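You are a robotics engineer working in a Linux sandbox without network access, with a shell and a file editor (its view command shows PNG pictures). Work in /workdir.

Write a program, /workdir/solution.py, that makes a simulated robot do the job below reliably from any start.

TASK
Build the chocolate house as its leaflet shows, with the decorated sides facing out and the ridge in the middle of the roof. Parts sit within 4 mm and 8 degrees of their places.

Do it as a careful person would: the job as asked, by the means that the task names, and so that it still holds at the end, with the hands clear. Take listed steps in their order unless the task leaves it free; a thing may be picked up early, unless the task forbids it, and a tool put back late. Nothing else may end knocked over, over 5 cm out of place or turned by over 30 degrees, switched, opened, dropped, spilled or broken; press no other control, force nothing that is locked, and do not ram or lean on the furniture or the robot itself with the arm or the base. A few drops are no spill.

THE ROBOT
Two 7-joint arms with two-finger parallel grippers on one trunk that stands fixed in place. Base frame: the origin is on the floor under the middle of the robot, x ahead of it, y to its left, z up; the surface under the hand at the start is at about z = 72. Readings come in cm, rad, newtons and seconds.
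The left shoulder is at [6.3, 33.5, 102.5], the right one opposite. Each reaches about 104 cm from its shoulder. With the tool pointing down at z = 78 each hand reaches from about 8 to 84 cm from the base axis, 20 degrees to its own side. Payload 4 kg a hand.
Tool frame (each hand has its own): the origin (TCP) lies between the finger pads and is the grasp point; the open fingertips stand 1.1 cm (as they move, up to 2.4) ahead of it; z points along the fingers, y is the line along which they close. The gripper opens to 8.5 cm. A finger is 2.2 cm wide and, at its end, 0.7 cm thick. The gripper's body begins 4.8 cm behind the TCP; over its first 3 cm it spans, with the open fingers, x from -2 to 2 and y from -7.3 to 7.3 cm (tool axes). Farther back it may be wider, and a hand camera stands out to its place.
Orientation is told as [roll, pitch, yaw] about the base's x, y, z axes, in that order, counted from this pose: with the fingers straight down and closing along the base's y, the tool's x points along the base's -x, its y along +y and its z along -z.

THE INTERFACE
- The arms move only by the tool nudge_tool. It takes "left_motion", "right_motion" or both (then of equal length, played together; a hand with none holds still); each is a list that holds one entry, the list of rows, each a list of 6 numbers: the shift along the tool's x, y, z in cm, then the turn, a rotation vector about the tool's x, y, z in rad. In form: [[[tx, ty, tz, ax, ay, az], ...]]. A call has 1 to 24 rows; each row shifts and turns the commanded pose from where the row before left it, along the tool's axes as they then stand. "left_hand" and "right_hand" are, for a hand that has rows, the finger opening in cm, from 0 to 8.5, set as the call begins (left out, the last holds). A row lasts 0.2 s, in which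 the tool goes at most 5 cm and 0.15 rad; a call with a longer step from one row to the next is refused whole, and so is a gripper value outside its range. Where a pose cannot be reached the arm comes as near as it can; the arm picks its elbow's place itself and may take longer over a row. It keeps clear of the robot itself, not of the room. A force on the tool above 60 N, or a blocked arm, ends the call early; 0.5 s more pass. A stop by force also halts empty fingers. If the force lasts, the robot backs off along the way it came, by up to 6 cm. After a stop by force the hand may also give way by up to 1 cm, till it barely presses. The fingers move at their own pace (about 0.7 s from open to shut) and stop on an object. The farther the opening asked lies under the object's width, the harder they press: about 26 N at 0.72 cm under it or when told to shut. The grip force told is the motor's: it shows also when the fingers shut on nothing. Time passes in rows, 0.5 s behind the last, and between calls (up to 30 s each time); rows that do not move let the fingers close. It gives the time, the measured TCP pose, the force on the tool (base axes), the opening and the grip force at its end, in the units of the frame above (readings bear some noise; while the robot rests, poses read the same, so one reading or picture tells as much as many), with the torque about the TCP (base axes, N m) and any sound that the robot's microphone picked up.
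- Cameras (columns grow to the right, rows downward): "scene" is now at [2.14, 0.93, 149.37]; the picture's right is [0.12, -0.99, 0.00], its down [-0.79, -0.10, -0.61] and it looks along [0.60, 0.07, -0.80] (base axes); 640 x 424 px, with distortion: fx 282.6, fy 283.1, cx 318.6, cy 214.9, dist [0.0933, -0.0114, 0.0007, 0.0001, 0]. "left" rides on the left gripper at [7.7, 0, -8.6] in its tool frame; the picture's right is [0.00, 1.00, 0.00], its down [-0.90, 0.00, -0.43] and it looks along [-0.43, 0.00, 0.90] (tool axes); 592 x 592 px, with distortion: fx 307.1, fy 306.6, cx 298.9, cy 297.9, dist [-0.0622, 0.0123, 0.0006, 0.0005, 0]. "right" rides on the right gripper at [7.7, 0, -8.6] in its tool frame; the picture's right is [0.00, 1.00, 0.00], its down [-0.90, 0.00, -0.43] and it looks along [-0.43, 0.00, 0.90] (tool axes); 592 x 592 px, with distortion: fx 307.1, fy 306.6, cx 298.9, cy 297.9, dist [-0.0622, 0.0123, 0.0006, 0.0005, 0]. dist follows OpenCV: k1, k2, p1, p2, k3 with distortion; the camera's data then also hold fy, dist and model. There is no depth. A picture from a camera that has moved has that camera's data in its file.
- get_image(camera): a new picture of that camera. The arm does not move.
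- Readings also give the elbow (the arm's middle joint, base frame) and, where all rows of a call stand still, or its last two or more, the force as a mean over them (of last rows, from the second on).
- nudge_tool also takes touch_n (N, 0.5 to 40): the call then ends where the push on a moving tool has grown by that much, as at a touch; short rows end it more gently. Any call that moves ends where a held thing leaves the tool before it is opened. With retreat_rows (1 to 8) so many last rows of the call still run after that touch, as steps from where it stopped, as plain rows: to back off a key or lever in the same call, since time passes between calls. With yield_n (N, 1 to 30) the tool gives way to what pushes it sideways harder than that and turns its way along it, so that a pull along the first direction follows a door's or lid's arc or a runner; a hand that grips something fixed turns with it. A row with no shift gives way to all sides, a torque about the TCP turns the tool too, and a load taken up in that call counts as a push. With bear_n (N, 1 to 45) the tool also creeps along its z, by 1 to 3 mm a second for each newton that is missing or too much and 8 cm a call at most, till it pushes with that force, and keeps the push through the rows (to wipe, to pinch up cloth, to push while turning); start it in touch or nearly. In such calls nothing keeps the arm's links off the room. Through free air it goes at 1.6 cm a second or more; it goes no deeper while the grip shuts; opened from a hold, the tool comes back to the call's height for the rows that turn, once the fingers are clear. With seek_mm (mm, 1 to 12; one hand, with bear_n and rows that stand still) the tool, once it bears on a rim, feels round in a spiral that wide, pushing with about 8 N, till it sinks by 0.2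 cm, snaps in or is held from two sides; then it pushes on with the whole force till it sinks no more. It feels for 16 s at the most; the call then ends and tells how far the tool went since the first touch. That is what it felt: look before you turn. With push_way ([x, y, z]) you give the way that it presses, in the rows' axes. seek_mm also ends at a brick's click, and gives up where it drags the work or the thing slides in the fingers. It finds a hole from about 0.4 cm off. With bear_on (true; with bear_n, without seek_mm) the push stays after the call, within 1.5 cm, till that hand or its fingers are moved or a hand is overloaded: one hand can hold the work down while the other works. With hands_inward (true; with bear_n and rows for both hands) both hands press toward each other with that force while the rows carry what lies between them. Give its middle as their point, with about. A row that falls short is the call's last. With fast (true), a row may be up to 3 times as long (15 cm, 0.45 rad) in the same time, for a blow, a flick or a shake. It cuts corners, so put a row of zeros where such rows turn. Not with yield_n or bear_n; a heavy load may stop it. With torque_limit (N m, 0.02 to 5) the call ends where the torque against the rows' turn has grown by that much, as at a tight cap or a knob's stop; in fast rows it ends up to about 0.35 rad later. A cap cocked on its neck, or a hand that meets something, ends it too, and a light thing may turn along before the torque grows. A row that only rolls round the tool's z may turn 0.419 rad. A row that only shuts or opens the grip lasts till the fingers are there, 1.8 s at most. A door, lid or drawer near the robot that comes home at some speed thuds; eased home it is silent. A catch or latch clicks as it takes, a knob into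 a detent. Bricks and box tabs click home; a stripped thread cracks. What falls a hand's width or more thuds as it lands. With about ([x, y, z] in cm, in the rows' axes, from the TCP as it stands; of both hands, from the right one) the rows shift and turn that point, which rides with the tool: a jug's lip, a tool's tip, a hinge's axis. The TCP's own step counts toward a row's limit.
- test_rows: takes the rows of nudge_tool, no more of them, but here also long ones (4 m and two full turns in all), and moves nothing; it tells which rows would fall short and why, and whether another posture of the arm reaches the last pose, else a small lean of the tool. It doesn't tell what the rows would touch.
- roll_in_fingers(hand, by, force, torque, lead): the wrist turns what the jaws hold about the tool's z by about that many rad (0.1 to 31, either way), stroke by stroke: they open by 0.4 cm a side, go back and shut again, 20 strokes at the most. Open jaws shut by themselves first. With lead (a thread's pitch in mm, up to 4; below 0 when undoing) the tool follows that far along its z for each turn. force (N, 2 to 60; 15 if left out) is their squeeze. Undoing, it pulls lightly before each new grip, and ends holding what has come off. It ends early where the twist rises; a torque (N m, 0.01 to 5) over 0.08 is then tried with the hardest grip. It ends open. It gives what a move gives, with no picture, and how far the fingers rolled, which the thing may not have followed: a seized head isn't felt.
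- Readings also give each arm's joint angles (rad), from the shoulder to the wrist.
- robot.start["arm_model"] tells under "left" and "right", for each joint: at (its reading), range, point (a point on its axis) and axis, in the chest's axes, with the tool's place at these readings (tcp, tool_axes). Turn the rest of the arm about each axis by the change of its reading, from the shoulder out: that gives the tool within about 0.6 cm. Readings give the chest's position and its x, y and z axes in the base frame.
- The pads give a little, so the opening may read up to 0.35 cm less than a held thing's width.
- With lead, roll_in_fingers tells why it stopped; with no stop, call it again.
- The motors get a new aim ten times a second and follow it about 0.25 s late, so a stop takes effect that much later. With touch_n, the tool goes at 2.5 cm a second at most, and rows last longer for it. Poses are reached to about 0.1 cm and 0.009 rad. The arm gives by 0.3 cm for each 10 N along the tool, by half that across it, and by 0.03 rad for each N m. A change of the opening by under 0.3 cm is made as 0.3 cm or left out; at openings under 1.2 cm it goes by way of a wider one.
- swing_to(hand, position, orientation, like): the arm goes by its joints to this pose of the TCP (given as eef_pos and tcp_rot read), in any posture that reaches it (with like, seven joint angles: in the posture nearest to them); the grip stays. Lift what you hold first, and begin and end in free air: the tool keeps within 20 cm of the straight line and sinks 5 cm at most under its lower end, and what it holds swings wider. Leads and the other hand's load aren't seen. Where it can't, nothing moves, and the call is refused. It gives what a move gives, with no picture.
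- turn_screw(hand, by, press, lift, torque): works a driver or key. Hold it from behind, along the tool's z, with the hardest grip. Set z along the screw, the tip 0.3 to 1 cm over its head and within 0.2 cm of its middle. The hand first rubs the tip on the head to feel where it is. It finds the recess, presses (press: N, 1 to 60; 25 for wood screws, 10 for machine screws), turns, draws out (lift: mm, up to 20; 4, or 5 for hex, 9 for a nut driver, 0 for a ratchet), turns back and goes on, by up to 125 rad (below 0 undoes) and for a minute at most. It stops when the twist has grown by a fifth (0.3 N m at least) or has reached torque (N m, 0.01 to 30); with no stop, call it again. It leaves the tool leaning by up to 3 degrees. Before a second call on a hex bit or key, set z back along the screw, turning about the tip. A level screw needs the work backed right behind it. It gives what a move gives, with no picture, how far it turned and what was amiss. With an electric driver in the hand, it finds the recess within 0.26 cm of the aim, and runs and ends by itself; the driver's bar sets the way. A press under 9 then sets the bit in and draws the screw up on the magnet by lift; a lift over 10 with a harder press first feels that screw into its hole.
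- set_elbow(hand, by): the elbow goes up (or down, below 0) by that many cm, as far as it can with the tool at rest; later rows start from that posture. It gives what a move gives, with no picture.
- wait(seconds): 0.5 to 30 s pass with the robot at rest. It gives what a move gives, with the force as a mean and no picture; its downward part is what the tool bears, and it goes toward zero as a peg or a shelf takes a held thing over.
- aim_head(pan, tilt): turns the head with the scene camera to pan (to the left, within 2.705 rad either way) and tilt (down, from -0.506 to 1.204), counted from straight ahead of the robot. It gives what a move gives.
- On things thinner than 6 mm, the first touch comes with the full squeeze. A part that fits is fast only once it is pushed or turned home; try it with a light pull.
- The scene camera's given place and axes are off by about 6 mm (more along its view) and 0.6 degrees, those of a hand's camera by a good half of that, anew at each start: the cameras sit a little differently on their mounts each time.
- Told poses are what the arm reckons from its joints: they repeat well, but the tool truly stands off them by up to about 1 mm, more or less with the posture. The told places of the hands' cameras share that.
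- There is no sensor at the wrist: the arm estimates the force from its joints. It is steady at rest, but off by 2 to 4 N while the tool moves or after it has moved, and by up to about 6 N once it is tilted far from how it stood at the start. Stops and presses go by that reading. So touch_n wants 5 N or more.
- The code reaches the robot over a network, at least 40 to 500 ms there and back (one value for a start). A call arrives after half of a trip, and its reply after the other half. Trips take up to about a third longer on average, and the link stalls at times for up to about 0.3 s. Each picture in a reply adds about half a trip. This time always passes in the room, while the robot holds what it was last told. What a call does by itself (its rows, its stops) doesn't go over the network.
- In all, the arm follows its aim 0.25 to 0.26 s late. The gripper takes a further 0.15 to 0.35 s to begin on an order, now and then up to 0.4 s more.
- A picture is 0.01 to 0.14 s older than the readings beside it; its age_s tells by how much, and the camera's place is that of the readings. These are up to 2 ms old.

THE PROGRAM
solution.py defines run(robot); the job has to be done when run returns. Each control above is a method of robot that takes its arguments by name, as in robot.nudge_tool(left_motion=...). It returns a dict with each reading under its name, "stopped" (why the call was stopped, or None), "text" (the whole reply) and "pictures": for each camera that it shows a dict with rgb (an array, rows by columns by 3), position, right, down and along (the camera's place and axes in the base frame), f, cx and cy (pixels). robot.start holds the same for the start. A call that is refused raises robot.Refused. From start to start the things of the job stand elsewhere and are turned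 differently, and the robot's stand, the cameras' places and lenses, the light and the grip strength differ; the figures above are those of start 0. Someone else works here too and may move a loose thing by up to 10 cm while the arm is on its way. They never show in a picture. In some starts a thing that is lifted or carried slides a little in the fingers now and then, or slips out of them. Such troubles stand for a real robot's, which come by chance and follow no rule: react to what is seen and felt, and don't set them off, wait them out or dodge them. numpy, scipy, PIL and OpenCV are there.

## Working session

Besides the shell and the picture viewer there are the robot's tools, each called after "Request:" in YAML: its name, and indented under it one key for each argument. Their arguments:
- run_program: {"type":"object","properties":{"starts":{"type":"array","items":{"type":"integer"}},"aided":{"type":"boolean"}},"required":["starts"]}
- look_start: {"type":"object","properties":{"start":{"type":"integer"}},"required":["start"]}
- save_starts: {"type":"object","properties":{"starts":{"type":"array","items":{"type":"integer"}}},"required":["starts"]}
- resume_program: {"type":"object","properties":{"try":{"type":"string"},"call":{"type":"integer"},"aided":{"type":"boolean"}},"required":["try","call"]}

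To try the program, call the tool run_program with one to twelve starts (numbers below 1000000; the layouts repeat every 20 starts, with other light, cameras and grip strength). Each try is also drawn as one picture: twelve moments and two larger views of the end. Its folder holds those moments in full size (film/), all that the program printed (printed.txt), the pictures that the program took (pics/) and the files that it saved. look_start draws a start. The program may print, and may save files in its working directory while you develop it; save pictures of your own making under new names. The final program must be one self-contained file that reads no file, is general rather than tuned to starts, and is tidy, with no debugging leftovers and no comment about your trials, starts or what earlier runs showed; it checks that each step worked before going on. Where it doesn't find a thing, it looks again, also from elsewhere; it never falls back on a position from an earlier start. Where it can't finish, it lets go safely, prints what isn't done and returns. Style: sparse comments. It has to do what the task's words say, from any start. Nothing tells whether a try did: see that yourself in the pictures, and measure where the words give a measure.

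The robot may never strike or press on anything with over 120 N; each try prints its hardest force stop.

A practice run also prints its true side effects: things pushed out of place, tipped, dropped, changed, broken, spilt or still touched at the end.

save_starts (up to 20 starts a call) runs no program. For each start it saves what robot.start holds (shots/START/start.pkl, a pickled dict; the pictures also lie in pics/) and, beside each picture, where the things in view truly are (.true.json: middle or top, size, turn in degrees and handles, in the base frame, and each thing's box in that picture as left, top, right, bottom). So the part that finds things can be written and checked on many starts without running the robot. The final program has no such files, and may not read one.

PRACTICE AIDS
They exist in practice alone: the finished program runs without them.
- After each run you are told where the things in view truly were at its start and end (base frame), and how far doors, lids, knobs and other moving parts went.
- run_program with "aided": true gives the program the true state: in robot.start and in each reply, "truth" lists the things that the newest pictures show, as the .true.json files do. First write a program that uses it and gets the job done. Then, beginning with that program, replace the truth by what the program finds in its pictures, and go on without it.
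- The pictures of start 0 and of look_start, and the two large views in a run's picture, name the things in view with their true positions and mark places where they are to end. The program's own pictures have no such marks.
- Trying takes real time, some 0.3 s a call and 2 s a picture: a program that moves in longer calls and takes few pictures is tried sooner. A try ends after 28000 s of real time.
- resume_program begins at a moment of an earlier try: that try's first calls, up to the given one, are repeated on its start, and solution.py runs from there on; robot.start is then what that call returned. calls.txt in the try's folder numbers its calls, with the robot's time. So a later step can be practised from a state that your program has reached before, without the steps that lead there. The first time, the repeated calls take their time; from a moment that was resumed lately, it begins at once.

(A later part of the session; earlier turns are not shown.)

```bash
cd /workdir; ls; wc -l src/*; cat mk.sh; cat fk.sh; ls runs | tail; wc -l runs/031_start71/log.txt
```

```text
__pycache__
all.txt
b1.py
b2.py
b3.py
b4.pkl
b4.py
b5.py
b6.py
b6.txt
b7.py
b8.py
ba0.py
bad.txt
cam.py
cen.pkl
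cen.py
cen.txt
cen2.py
cen3.py
cen3.txt
drops.pkl
drops.py
drops2.pkl
drops2.py
dv.py
e1.py
ed.py
ev.py
ex2.py
ex_head.py
fake.py
final_v5.py
final_v6.py
final_v7.py
fk.sh
g1.py
g10.py
g11.py
g12.py
g13.py
g14.py
g15.py
g16.py
g17.py
g2.py
g20.py
g21.py
g22.py
g23.py
g24.py
g25.py
g26.py
g27.py
g28.py
g29.py
g3.py
g30.py
g31.py
g32.py
g33.py
g34.py
g35.py
g36.py
g37.py
g4.py
g5.py
g6.py
g7.py
g8.py
g9.py
geo.py
lg.sh
m1.py
mk.sh
mountR0.npy
pics
rp.py
runs
s1.py
shots
solution.py
src
src_v1
src_v2
src_v3
src_v4
src_v5
src_v6
src_v7
start0
t1.py
t17.py
t18.py
t19.py
t2.py
t20.py
t3.py
t4.py
t5.py
t6.py
t7.py
v
x_drag.py
x_leaf.py
x_res.py
x_res2.py
   378 src/a_geom.py
   372 src/b_vision.py
   137 src/c_arm.py
   413 src/d_plan.py
   701 src/e_build.py
   166 src/z_dev.py
  2167 total
#!/bin/bash
cd /workdir
if [ "$1" = final ]; then cat src/[a-g]*.py > solution.py; else cat src/[a-g]*.py src/z_dev.py > solution.py; fi
python3 -m py_compile solution.py && wc -l solution.py
#!/bin/bash
export OMP_NUM_THREADS=1 OPENBLAS_NUM_THREADS=1
cd /workdir
echo "$@" | tr ' ' '\n' | xargs -P2 -I{} sh -c 'o=$(python3 fake.py {} 2>&1 | grep -v -E "swing|no truth" | tail -3); echo "{} $(grep -o "FACE.*" /tmp/fake/{}/log.txt | cut -c7- | tr "\n" " ") F$(grep -c "watch.*False" /tmp/fake/{}/log.txt) $o"'
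027_start688
028_start688
029_start688
030_start55
030_start65
030_start69
030_start71
030_start72
030_start73
031_start71
3765 runs/031_start71/log.txt
```

```bash
cd /workdir; cat src/e_build.py
```

```text
# ---------------------------------------------------------------- getting about

class Robot:
    """The two arms and the things that they know of."""

    def __init__(self, robot):
        self.robot = robot
        self.arms = left, right = Arm(robot, "left"), Arm(robot, "right")
        left.other, right.other = right, left
        self.things = []
        for name in ("base", "roof holder", "wall holder", "leaflet", "ridge"):
            thing = Thing(name, spot(55, 0, z=TABLE_Z), berth=1.0 * (name == "leaflet"))
            thing.lost = True
            self.things += [thing] + [Thing(part, spot(x, y), thing) for part, x, y in STOCK.get(name, [])]
        self.base = self.things[0]

    def room(self):
        return [t for t in self.things if not t.lost and not t.root.lost]

    def obstacles(self, arm, with_other=True):
        return [t for t in self.room() if t is not arm.held] + [arm.other.hand, *arm.other.links] * with_other

    def travel(self, arm, goal, q, opening=None):
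        way = route(arm, goal, q, self.obstacles(arm), opening)
        for mover in (arm.other, arm, arm.other):
            if way is None and self.park(mover):
                way = route(arm, goal, q, self.obstacles(arm), opening)
        if way is None:
            raise Trouble(f"there is no clear way for the {arm.side} arm")
        poses, joints = way
        if not near(arm.pose, poses[0], 0.5, 2) and not arm.move(poses[0], step=2.0):
            raise Trouble(f"the {arm.side} arm met something")
        if not arm.move(poses[1:], opening=opening):
            raise Trouble(f"the {arm.side} arm met something")
        if not near(arm.pose, poses[-1], 0.8, 3) or (not arm.held and abs(arm.joints - joints).max() > 0.6):
            arm.swing(poses[-1], joints)
        if not near(arm.pose, poses[-1], 0.8, 3):
            raise Trouble(f"the {arm.side} arm fell short")
        if not near(poses[-1], goal, 0.1, 1):
            self.creep(arm, goal)

    def approach(self, arm, T, q, opening=None, height=0.0):
        """Travels to free air near the pose."""
        others = self.obstacles(arm, arm.other.held is not None)
        for goal, joints in exits(arm, T, arm.solve(T, q)[0][0], others, 2.5, opening, height):
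            return self.travel(arm, goal, joints, opening)
        raise Trouble(f"the {arm.side} hand cannot get to its work")

    def creep(self, arm, poses):
        start = arm.pose
        if not arm.move(poses, step=0.5, touch_n=9):
            arm.move(between(arm.pose, start, int(apart(arm.pose, start)[0] / 2) + 1)[0], step=0.5)
            raise Trouble(f"the {arm.side} hand touched something")

    def park(self, arm):
        """Takes the arm out to its side, with a part no farther than the table goes; returns whether it moved."""
        goal, q = arm.parked, arm.PARKED
        if arm.held:
            goal = frame(arm.pose[:3, :3], (self.base.middle[0] - 8, self.base.middle[1] + 18 * arm.outward, TABLE_Z + 22))
            q = arm.solve(goal, arm.joints)[0][0]
        way = None if near(arm.pose, goal, 3, 10) else route(arm, goal, q, self.obstacles(arm))
        return way is not None and arm.move(way[0][0], step=2.0) and arm.move(way[0][1:])

    def clear_view(self):
        for arm in self.arms + self.arms[:1]:
            if not arm.held:
                self.park(arm)

    def watch(self, arm, ghost, merit, elevations, keep_off=(), aside=-99):
        """Brings the arm's camera to where it would see most of the ghost, weighing directions by their merit.
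        Its wrist stays so far to its own side. Returns whether there was such a place."""
        target = apply(ghost.pose, ghost.shape.centre * (1, 1, 0.5))
        obstacles = self.obstacles(arm) + list(keep_off)
        scene = [t for t in self.obstacles(arm.other, False) if not near(t.pose, ghost.pose, 0.1, 1)] + [*keep_off[:1], ghost]

        def worth(T, q, cost):
            way = apply(T, arm.camera[:3, 3]) - target
            return merit(unit(way)) / norm(way) / (1 + 0.15 * cost + 0.05 * norm(q - arm.joints))

        def seen(T):
            camera = copy(arm.lens)
            camera.told, camera.bodies = T @ arm.camera, [(gripper(8.5), T)]
            return 5 + len(Edges(camera, [ghost], scene).pixels)

        def free(T, q, _):
            bodies = arm.bodies(T, q, 8.5)
            return ((apply(T, -20 * Z) - target)[1] * arm.outward > aside
                    and clearance(bodies, [], 10) >= 10 and clearance(bodies, obstacles, 4) >= 4)

        views = sorted(viewpoints(arm, target, (27, 34, 41), elevations), key=lambda view: -worth(*view))
        views = [(arm.pose, arm.joints, -1)] * (arm.width > 8) + views
        best = [(seen(T) * worth(T, q, cost), T, q) for T, q, cost in islice((v for v in views if free(*v)), 60)]
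        for _, T, q in sorted(best, key=lambda b: -b[0])[:6]:
            if T is not arm.pose and route(arm, T, q, self.obstacles(arm), 8.5):
                self.travel(arm, T, q, 8.5)
            if near(arm.pose, T, 1, 4):
                return True
        return False


# ---------------------------------------------------------------- finding and measuring

def level(node):
    """Puts a board's model flat on the table."""
    T = node.local
    node.local = spot(T[0, 3], T[1, 3], np.degrees(np.arctan2(T[1, 0], T[0, 0])),
                      TABLE_Z - (node.shape.low[2] if node.shape else 0))


def enough(thing):
    """The share of a thing's edges that has to show; those of the pale leaflet are faint."""
    return 0.45 if thing.name == "leaflet" else 0.6


class Surveyor(Robot):
    """Keeps the models of the things where the things are."""

    def __init__(self, robot):
        super().__init__(robot)
        self.head = Thing("mount", np.eye(4))
        self.seen, self.outset = set(), None

    def overview(self, pan=0.05):
        self.robot.aim_head(pan=pan, tilt=0.92)
        return Picture(self.robot.get_image(camera="scene")["pictures"]["scene"], self.head, self.arms[0].both())

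    def locate(self, thing, pictures, reach):
        """Searches the pictures for a thing within reach of where it was, and puts its model at the likeliest pose.
        Returns the share of its edges that show there."""
        group = [t for t in self.things if t.rides_on(thing) and (t is thing or not t.lost)]
        scene = [t for t in self.room() if t not in group]
        boards = [t for t in scene if t.name in ("base", *STOCK)]
        part, was = thing.name in PINCHES, thing.pose
        dropped = part and thing in self.seen
        step = 1.2 if part else 2.5
        places = thing.middle[:2] + list(product(np.arange(-(reach // step), reach // step + 1) * step, repeat=2))
        places = np.c_[places, np.full(len(places), TABLE_Z)]
        for board in boards * dropped:
            places[(abs(apply(inv(board.pose), places)) < board.shape.high)[:, :2].all(1), 2] = board.pose[2, 3]
        moves = np.tile(np.eye(4), (len(places), 1, 1))
        moves[:, :3, 3] = places
        yaws = range(-165, 0, 15) if thing.name == "leaflet" else range(0, 360, 15)
        groups = [moves @ turn("z", yaw) @ T for T in postures(thing.shape, dropped) for yaw in yaws]
        sway = spread((0.6, 0.6, 0.5), (9, 9, 6)) if dropped else spread((step / 2, step / 2, 0), (0, 0, 6))
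        views, bodies = [Colours(p, scene) for p in pictures], [(t.shape, inv(was) @ t.pose) for t in group]
        if dropped:
            groups += [T[None] for T in (was, *niches(thing, self.base, scene))]
        if dropped and self.outset:
            views[0].discount(self.outset)
        found = scan(views, bodies, groups, sway)

        def judge(T):
            self.place(thing, T)
            free = {thing: spread(0.4, 5)} if dropped else {thing.root: spread((0.5, 0.5, 0), (0, 0, 2))}
            edges = share(fit(pictures, group, scene + group, free, list(free)))
            lifted = raised(thing.pose, 0.5 + TAB * (thing.pose[2, 2] > 0.9))
            if dropped and len(pictures) > 1 and clearance([(thing.shape, lifted)], boards, 0.1) <= 0:
                edges /= 2
            score = rating(views, bodies, thing.pose) * edges ** 2
            return (score, edges, thing.pose) if score > 0 else (0, 0, was)

        likely = [T for score, T in found[:6] if score > max(0, 0.6 * found[0][0])] + [was] * dropped
        best = max([(0, 0, was)] + [judge(T) for T in likely], key=first)
        if dropped and best[0]:
            best = max([best] + [judge(best[2] @ flipped(thing.name, axis)) for axis in "xyz"], key=first)
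        self.place(thing, best[2])
        return best[1]

    def place(self, thing, pose):
        if thing.name in PINCHES:
            thing.set_down(pose)
        else:
            thing.local = pose

    def find(self, thing):
        """Looks for a lost thing with the head, then with a hand from one side after another.
        A part that has fallen must show in three pictures of a hand."""
        fallen = thing.name in PINCHES and thing in self.seen
        was = raised(thing.pose, fallen * min(0, TABLE_Z + 4 - thing.middle[2]))
        for pan, reach in ((0.05, 22), (0.25, 8), (-0.15, 48)) if thing in self.seen else ((0.05, 48), (-0.15, 48)):
            self.clear_view()
            self.place(thing, was)
            edges, pictures = self.locate(thing, [self.overview(pan)], reach), []
            for looks_left in range(5, -1, -1):
                if edges > enough(thing) and len(pictures) >= 3 * fallen:
                    thing.lost = False
                    self.seen.update(t for t in self.things if t.rides_on(thing))
                    return self.settle(thing, pictures, was) if fallen else None
                if edges < 0.4:
                    self.place(thing, was)
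                if looks_left:
                    pictures = pictures[-2:] + self.look_at(thing, pictures)
                    edges = self.locate(thing, pictures, 5 if edges > 0.5 else 16) if pictures else 0
        self.place(thing, was)
        raise Stuck(f"the {thing.name} is not to be found")

    def look_at(self, thing, earlier):
        """A picture of the thing by the nearer free hand, from another side than the earlier ones."""
        def merit(direction):
            fresh = min([norm(direction - unit(p.pose[:3, 3] - thing.middle)) for p in earlier] + [0.8])
            return fresh ** 2 * (1.5 - (thing.name == "tree") * direction @ thing.pose[:3, 2])

        for arm in sorted(self.arms, key=lambda arm: abs(arm.points[1, 1] - thing.middle[1])):
            if not arm.held and self.watch(arm, Thing(thing.name, thing.pose), merit, (45, 60, 75)):
                return [arm.picture()]
        return []

    def settle(self, part, pictures, was):
        """Refines the pose of a fallen part, a tree's by the corners of its trunk, and rests it on what is under it.
        A slab's ends look alike; they are taken to have changed their way least."""
        if part.name == "roof slab":
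            if not grooves_in_front(pictures, part, self.room()):
                part.set_down(part.pose @ flipped(part.name, "z"))
            if part.pose[:3, 0] @ was[:3, 0] < 0:
                part.set_down(part.pose @ flipped(part.name, "y"))
        start, best = part.pose, (-1, None)
        for spin in range(0, 90, 9) if part.name == "tree" else [0]:
            part.set_down(start @ turn("z", spin))
            hits = fit(pictures, [part], self.room(), {part: spread(0.2, 3)})[part][0]
            best = max(best, (hits, part.pose), key=first)
        others = [t for t in self.room() if t is not part]
        clear = [height for height in np.arange(-0.3, 0.35, 0.04)
                 if clearance([(part.shape, raised(best[1], height + 0.04))], others, 0.1) > 0.02]
        part.set_down(raised(best[1], clear[0] if clear and clear[0] > -0.3 else 0))

    def measure(self, pictures, board, reach, depth=0.12):
        """Fits the board with all on it, as the first picture's arm reckons; raises Trouble if it has moved."""
        things = [t for t in self.room() if t.rides_on(board)]
        level(board)
        free = {board: spread((reach, reach, depth), (0.25, 0.25, 4 * reach)), **{p.slack: spread(0.2, 0.35) for p in pictures[1:]}}
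        start, was, fits = [node.local for node in free], board.local, []
        for searching in (False, True):
            for picture, node, local in zip(pictures, free, start):
                node.local = local
                if searching:
                    fit([picture], things, self.room(), {node: free[node]}, [node], (5, 3))
            found = fit(pictures, things, self.room(), free)
            fits.append((share(found) - 0.01 * searching, [node.local for node in free]))
        edges, locals_ = max(fits, key=first)
        for node, local in zip(free, locals_):
            node.local = local
        if edges < 0.68 and board.shape:
            fitted, board.local = board.local, was
            again = self.locate(board, pictures, 13)
            if again < edges + 0.1:
                board.local = fitted
            edges = max(edges, again)
        if edges < 0.5:
            board.local, (board if board.shape else things[0]).lost = was, True
            raise Trouble(f"the {things[0].name} is not where it was")
        if not near(board.local, was, 2.2, 8):
            raise Trouble(f"the {things[0].name} has moved")

    def review(self, picture=None):
        """Checks with the head whether anything stands elsewhere now."""
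        if not picture:
            self.clear_view()
            picture = self.overview()
        for root in {t.root: None for t in self.room() if t.root.name != "hand"}:
            things, was = [t for t in self.room() if t.rides_on(root)], root.local
            found = fit([picture], things, self.room(), {root: spread((0.7, 0.7, 0), (0, 0, 2))}, [root])
            if share(found) < enough(root) - 0.05:
                root.local = was
                (root if root.shape else things[0]).lost = sum(total for _, total in found.values()) > 40

    def calibrate(self, arm):
        """Finds how the hand's camera sits on its mount, from pictures of the base with the wrist rolled."""
        centre = self.base.pose[:3, 3]
        ahead = unit(unit((centre - arm.points[1]) * (1, 1, 0)) * 0.4 - Z)
        across = unit(np.cross(ahead, Z))
        T = frame(np.array([np.cross(across, ahead), across, ahead]).T, centre - 19 * ahead)
        T = min((T, T @ turn("z", 180)), key=lambda T: abs(arm.solve(T)[0][0, 6]))
        pictures, seen_from = [], []
        for roll in (-75, 0, 75):
            goal = T @ turn("z", roll)
            self.travel(arm, goal, arm.solve(goal)[0][0], 8.5)
            pictures.append(arm.picture())
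            if len(pictures) == 1:
                self.locate(self.base, pictures, 6)
            self.measure(pictures[-1:], self.base, 0.6, 0.7)
            seen_from.append(inv(self.base.pose) @ pictures[-1].pose)
        spreads = np.r_[spread((0.4, 0.4, 0.6), 0.5), spread((2, 2, 0.06), (0.3, 0.3, 5))]
< truncated lines 284-369 >
...   else:
                self.measure(pictures, part.root, reach)
            return pictures

        def close_in(poses):
            try:
                self.creep(arm, poses)
            except Trouble:
                part.lost |= not giver
                raise

        if giver:
            self.travel(giver, *plan.meeting)
        elif (part.middle - arm.other.pose[:3, 3])[1] * arm.outward < 12:
            self.park(arm.other)
        part.tried += [tool()[:3, 2]] * part.loose
        opening = min(8.5, round(grip.opening + 0.25 * abs(plan.lean), 1))
        self.approach(arm, tool() @ grip.away, plan.pick_q, opening, 0 if giver else 8)
        if plan.seat and not giver:
            self.post_watcher(plan)
        aside = self.leaning(part, grip, look(0.6))
        if aside:
            arm.set_fingers(min(8.5, round(opening + 2.2 * aside, 1)))
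        arm.move(between(arm.pose, tool() @ grip.away, 2)[0], step=2.0)
        close_in([tool() @ grip.away] + [tool()] * (not part.loose and not giver))
        if part.loose or giver:
            look(0.35)
            close_in([tool() @ grip.away, tool()])
        elif not aside:
            look(0.25)
        if not near(arm.pose, tool(), 1.0, 5):
            raise Trouble(f"the {part.name} has moved")
        if not near(arm.pose, tool(), 0.2, 1.2):
            arm.move(tool(), step=0.5)
        arm.set_fingers(0.0)
        if abs(arm.width - grip.width) > 0.35:
            self.release(arm, grip)
            part.lost = not giver
            raise Trouble(f"the fingers missed the {part.name}")
        up = Z if part.loose else part.pose[:3, 2] - np.radians(plan.lean) * part.pose[:3, 1]
        part.local = part.local @ turn("x", plan.lean)
        if giver:
            giver.let_go()
        self.clasp(arm, part, grip)
        if giver:
            self.release(giver, giver.grip)
        else:
            arm.move(shift(*1.5 * up) @ arm.pose, step=0.6)

    def leaning(self, part, grip, pictures):
        """How far a part in a holder leans toward a finger, if that matters. Closing fingers set it upright."""
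        seen = self.seen_at(part, pictures) if part.root.name in STOCK else None
        aside = 0.0 if seen is None else abs((inv(part.pose @ grip.pose) @ seen @ grip.pose)[1, 3])
        return float(aside) if aside > 0.3 else 0.0

    def clasp(self, arm, part, grip):
        """The part rides with the hand from now on, squared by the pads."""
        pads = Thing("pads", shift(z=fingertip(grip.width) - 1.2), arm.hand)
        ideal = inv(grip.pose)
        off = untwist(inv(pads.pose) @ part.pose @ inv(ideal) @ pads.local) * (1, 0, 1, 0, 1, 0)
        part.parent, part.local = pads, twist(off) @ inv(pads.local) @ ideal
        arm.held, arm.grip, part.tried, part.pushed = part, grip, [], np.zeros(3)

    def release(self, arm, grip):
        if arm.held:
            arm.let_go()
        arm.set_fingers(grip.opening)
        arm.move(arm.pose @ grip.away, step=0.6)

    def post_watcher(self, plan):
        """Brings the other hand's camera to where it will see the part over its seat."""
        arm = plan.arm
        end = plan.seat.hover @ (inv(arm.load[1]) if arm.held else plan.grip.pose)
        poses, joints = sweep(arm, arm.pose, arm.joints, raised(end, 6), plan.put_q)
        keep_off = [ghost for T, q in [(end, plan.put_q), *zip(poses[::-5], joints[::-5])]
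                    for ghost in ghosts(arm.bodies(T, q, plan.grip.opening))]
        plan.watched = self.watch(arm.other, Thing(plan.part.name, plan.seat.hover),
                                  lambda direction: 0.1 + min(0.7, abs(direction @ end[:3, 1])), (25, 36, 47), keep_off, 14)
        if not plan.watched:
            self.park(arm.other)

    def put(self, plan):
        arm, part, seat = plan.arm, plan.part, plan.seat

        def tool(pose):
            return pose @ inv(part.pose) @ arm.pose

        def look(reach):
            pictures = [arm.picture(), arm.other.picture() if plan.watched else self.overview()]
            self.measure(pictures, seat.board, reach)
            return pictures

        def check_grip(reach):
            if self.check_hold(arm, look(reach)) and Plan(arm, part, [seat], self.room()).cost == np.inf:
                raise Trouble(f"the {part.name} has slid in the fingers")

        def home():
            sunk = apply(part.pose, part.shape.centre)[2] - apply(seat.pose, part.shape.centre)[2] < 0.35
            return sunk and (part.name == "tree" or near(part.pose, seat.pose, 0.6, 4.5))

        def lower(offset):
            arm.move(tool(raised(seat.pose, 0.0 if seat.slotted else 0.08) @ offset), step=0.2, touch_n=6)
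            return home()

        def insert(offset):
            """A part that meets the slot's rim can give way in the fingers unfelt; that must still show once it is lifted."""
            above, hold = arm.pose, part.parent.local
            if not lower(offset):
                return False
            self.check_hold(arm, look(0.25))
            if home():
                return True
            arm.move(above, step=0.5)
            part.parent.local = hold
            return not self.check_hold(arm, look(0.25)) and lower(offset)

        def offer(offset):
            for _ in range(3):
                check_grip(0.25)
                close = near(part.pose, seat.hover @ offset, 0.3, 1.5)
                arm.move(tool(seat.hover @ offset), step=0.5)
                if close:
                    break
            above, inside = arm.pose, False
            try:
                inside = insert(offset)
            finally:
                if not inside:
                    arm.move(above, step=0.5)
            return inside

        post = arm.other.pose
        if plan.watched:
            self.measure([arm.other.picture()], seat.board, 0.3)
        self.approach(arm, tool(seat.entry), plan.put_q, height=2.5)
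        if not plan.watched or not near(arm.other.pose, post, 1, 4):
            self.post_watcher(plan)
        check_grip(0.6)
        self.creep(arm, [tool(seat.entry), tool(seat.hover)])
        if not any(offer(spot(*offset)) for offset in (self.SPINS if part.name == "tree" else self.OFFERS)):
            if part.name == "tree":
                part.local = part.local @ turn("z", 18)
            raise Trouble(f"the {part.name} does not go in")
        self.release(arm, arm.grip)
        self.lodge(part, seat)
        self.check_seated([part], look(0.25))

    def seen_at(self, part, pictures):
        """Where the pictures show the part; None if not near where it should be."""
        local = part.local
        agrees = refit(pictures, part, part, self.room(), spread(0.06, 1), [spread(0.25, 3), spread(0.5, 8)])
        pose, part.local = part.pose, local
        return pose if agrees > 0.35 else None

    def check_seated(self, parts, pictures):
        """Counts a part as lost if it seems out of place in the pictures, and then in new ones that are aimed at it."""
        for part in [part for part in parts if not sits(part, self.seen_at(part, pictures), part.pose)]:
            pose = self.seen_at(part, self.close_look(part) or pictures)
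            if not sits(part, pose, part.pose):
                self.built = {place: t for place, t in self.built.items() if t is not part}
                part.set_down(part.pose if pose is None else pose)
                part.lost = True
        for part in parts:
            if part.lost:
                raise Trouble(f"the {part.name} does not sit right")

    def close_look(self, thing):
        self.clear_view()
        pictures = self.look_at(thing, [])
        pictures += self.look_at(thing, pictures)
        if pictures:
            self.measure(pictures, thing.root, 0.6)
        return pictures

    def make_room(self, part):
        """Pushes a fallen part, or what is in the way, aside; the part has to be looked for anew then."""
        push = best_push(self.arms, part, self.room(), self.outset)
        try:
            if push:
                self.shove(push)
        finally:
            part.lost = True

    def shove(self, push):
        arm, thing = push.arm, push.thing
        self.park(arm.other)
        self.approach(arm, thing.pose @ push.path[0], push.q, 0.0, 5)
        if thing.loose:
            self.measure([arm.picture()], thing.root, 0.4)
        above, start, *_, end, _ = thing.pose @ push.path
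        self.creep(arm, [above, start])
        arm.move(end, step=0.3, touch_n=10)
        self.place(thing, shift(*(arm.pose - end)[:2, 3]) @ push.result)
        thing.pushed = unit(push.step)
        for board in push.boards:
            board.leeway -= norm(push.step)
        back = shift(*-0.5 * thing.pushed) @ arm.pose
        arm.move([back, back @ shift(z=-3)], step=0.5)
        self.review()

    def adopt(self, part):
        """A part that has been found anew may sit in its place in the house, or in a holder's slot."""
        choices = [seat for place in self.open_places() if PLACES[place][0] == part.name for seat in seats(self.base, place)]
        for seat in choices + spare_seats(part, self.room()):
            if part.loose and sits(part, part.pose, seat.board.pose @ seat.rest):
                self.lodge(part, seat)

    def lodge(self, part, seat):
        part.parent, part.local = seat.board, seat.rest
        if seat.place is not None:
            self.built[seat.place] = part

    def best_plan(self, arms, part, choices):
        return min((Plan(arm, part, choices, self.room()) for arm in arms), key=lambda plan: plan.cost)

    def plan_for(self, arms, part, choices):
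        """The best plan to get the part to one of the seats, if need be by way of a holder's slot."""
        plan = self.best_plan(arms, part, choices)
        if plan.cost < 8:
            return plan
        others = [t for t in self.room() if t is not part]
        stages = spare_seats(part, self.room())
        for seat in stages:
            seat.cost += min(Plan(arm, Thing(part.name, seat.rest, seat.board), choices, others).cost for arm in self.arms)
        return self.best_plan(arms, part, choices + [seat for seat in stages if seat.cost < np.inf])

    def retrieval(self, parts, choices):
        """The plan for one of the like parts that lies loose, or else for one that stands in its way."""
        for part in (t for t in parts if t.loose):
            plan = self.plan_for(self.arms, part, choices)
            if plan.cost >= 25:
                plan = self.best_plan(self.arms, part, [])
            if plan.cost < np.inf:
                return plan
        free = [seat for seat in choices if gap(part.shape, [seat.pose, seat.entry], part.shape, part.pose, 1) >= 1]
        twins = [self.best_plan(self.arms, t, free) for t in parts if free and not t.loose and beside(part, t)]
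        return min([plan, *twins], key=lambda plan: plan.cost)

    def choose(self, places):
        """The plan for the next part of a step. A part that is held or has fallen goes first; one that is held
        out of turn goes back into a holder."""
        parts = [t for t in self.room() if t.name == PLACES[places[0]][0] and t not in self.built.values()]
        choices = [seat for place in places for seat in seats(self.base, place)]
        for arm in self.arms:
            if arm.held:
                choices = [seat for place in places for seat in seats(self.base, place, (0, -3.5, 3.5))]
                if arm.held not in parts:
                    choices = spare_seats(arm.held, self.room())
                plan = self.plan_for([arm], arm.held, choices)
                return plan if plan.cost < 25 else self.plan_for([arm.other], arm.held, choices)
        if any(part.loose for part in parts):
            return self.retrieval(parts, choices)
        plans = {(i, k): self.best_plan(self.arms, part, seats(self.base, place))
                 for i, part in enumerate(parts) for k, place in enumerate(places)}

        def total(key):
            rest = plans.get((1 - key[0], 1 - key[1]))
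            return plans[key].cost + (0.9 * min(rest.cost, 50) if rest else 0)

        plan = plans[min(plans, key=total)]
        return plan if plan.cost < np.inf else min((self.plan_for(self.arms, t, choices) for t in parts), key=lambda p: p.cost)

    def open_places(self):
        return [place for place in range(len(PLACES)) if place not in self.built]

    def advance(self):
        """Does the next thing that is needed; returns whether the house is finished."""
        for thing in self.things:
            if thing.lost:
                self.find(thing)
                self.adopt(thing)
        if not all(arm.calibrated for arm in self.arms):
            for arm in self.arms:
                if not arm.calibrated:
                    self.calibrate(arm)
            self.calibrate_head()
        places = self.open_places()
        if not places:
            self.inspect()
            return True
        plan = self.choose([place for place in places if PLACES[place][0] == PLACES[places[0]][0]])
        if plan.cost == np.inf:
            if plan.part.loose:
                self.make_room(plan.part)
            raise Trouble(f"there is no grip for the {plan.part.name}")
        if not plan.arm.held:
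            self.take(plan)
        if plan.seat:
            self.put(plan)
        return False

    def inspect(self):
        pictures = self.close_look(self.base)
        if pictures:
            self.check_seated(list(self.built.values()), pictures)

    def build(self):
        tries, trouble = Counter(), None
        while True:
            stage = len(self.built)
            tries[stage] += 1
            if tries[stage] > 16:
                raise Stuck(trouble or "no try brought it further")
            try:
                if trouble and tries[stage] % 3 == 0:
                    self.review()
                if trouble and tries[stage] % 5 == 0 and not any(thing.lost for thing in self.things):
                    self.inspect()
                if self.advance():
                    return
            except Trouble as cause:
                trouble = cause

    def stand_down(self):
        """Lowers what a hand still holds till it rests, lets it go, and takes the hands away."""
        for arm in self.arms:
            with suppress(Trouble):
                if arm.held:
                    height = apply(arm.held.pose, arm.held.shape.corners)[:, 2].min() - TABLE_Z
                    arm.move(raised(arm.pose, -height), step=0.4, touch_n=6)
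                    self.release(arm, arm.grip)
        self.clear_view()


def run(robot):
    builder = Builder(robot)
    try:
        builder.build()
    except (Stuck, robot.Refused) as cause:
        missing = [PLACES[place][0] for place in builder.open_places()]
        print(f"Not finished: {cause}. Not in place: {', '.join(missing) or 'none that is known'}.")
    finally:
        builder.stand_down()
```

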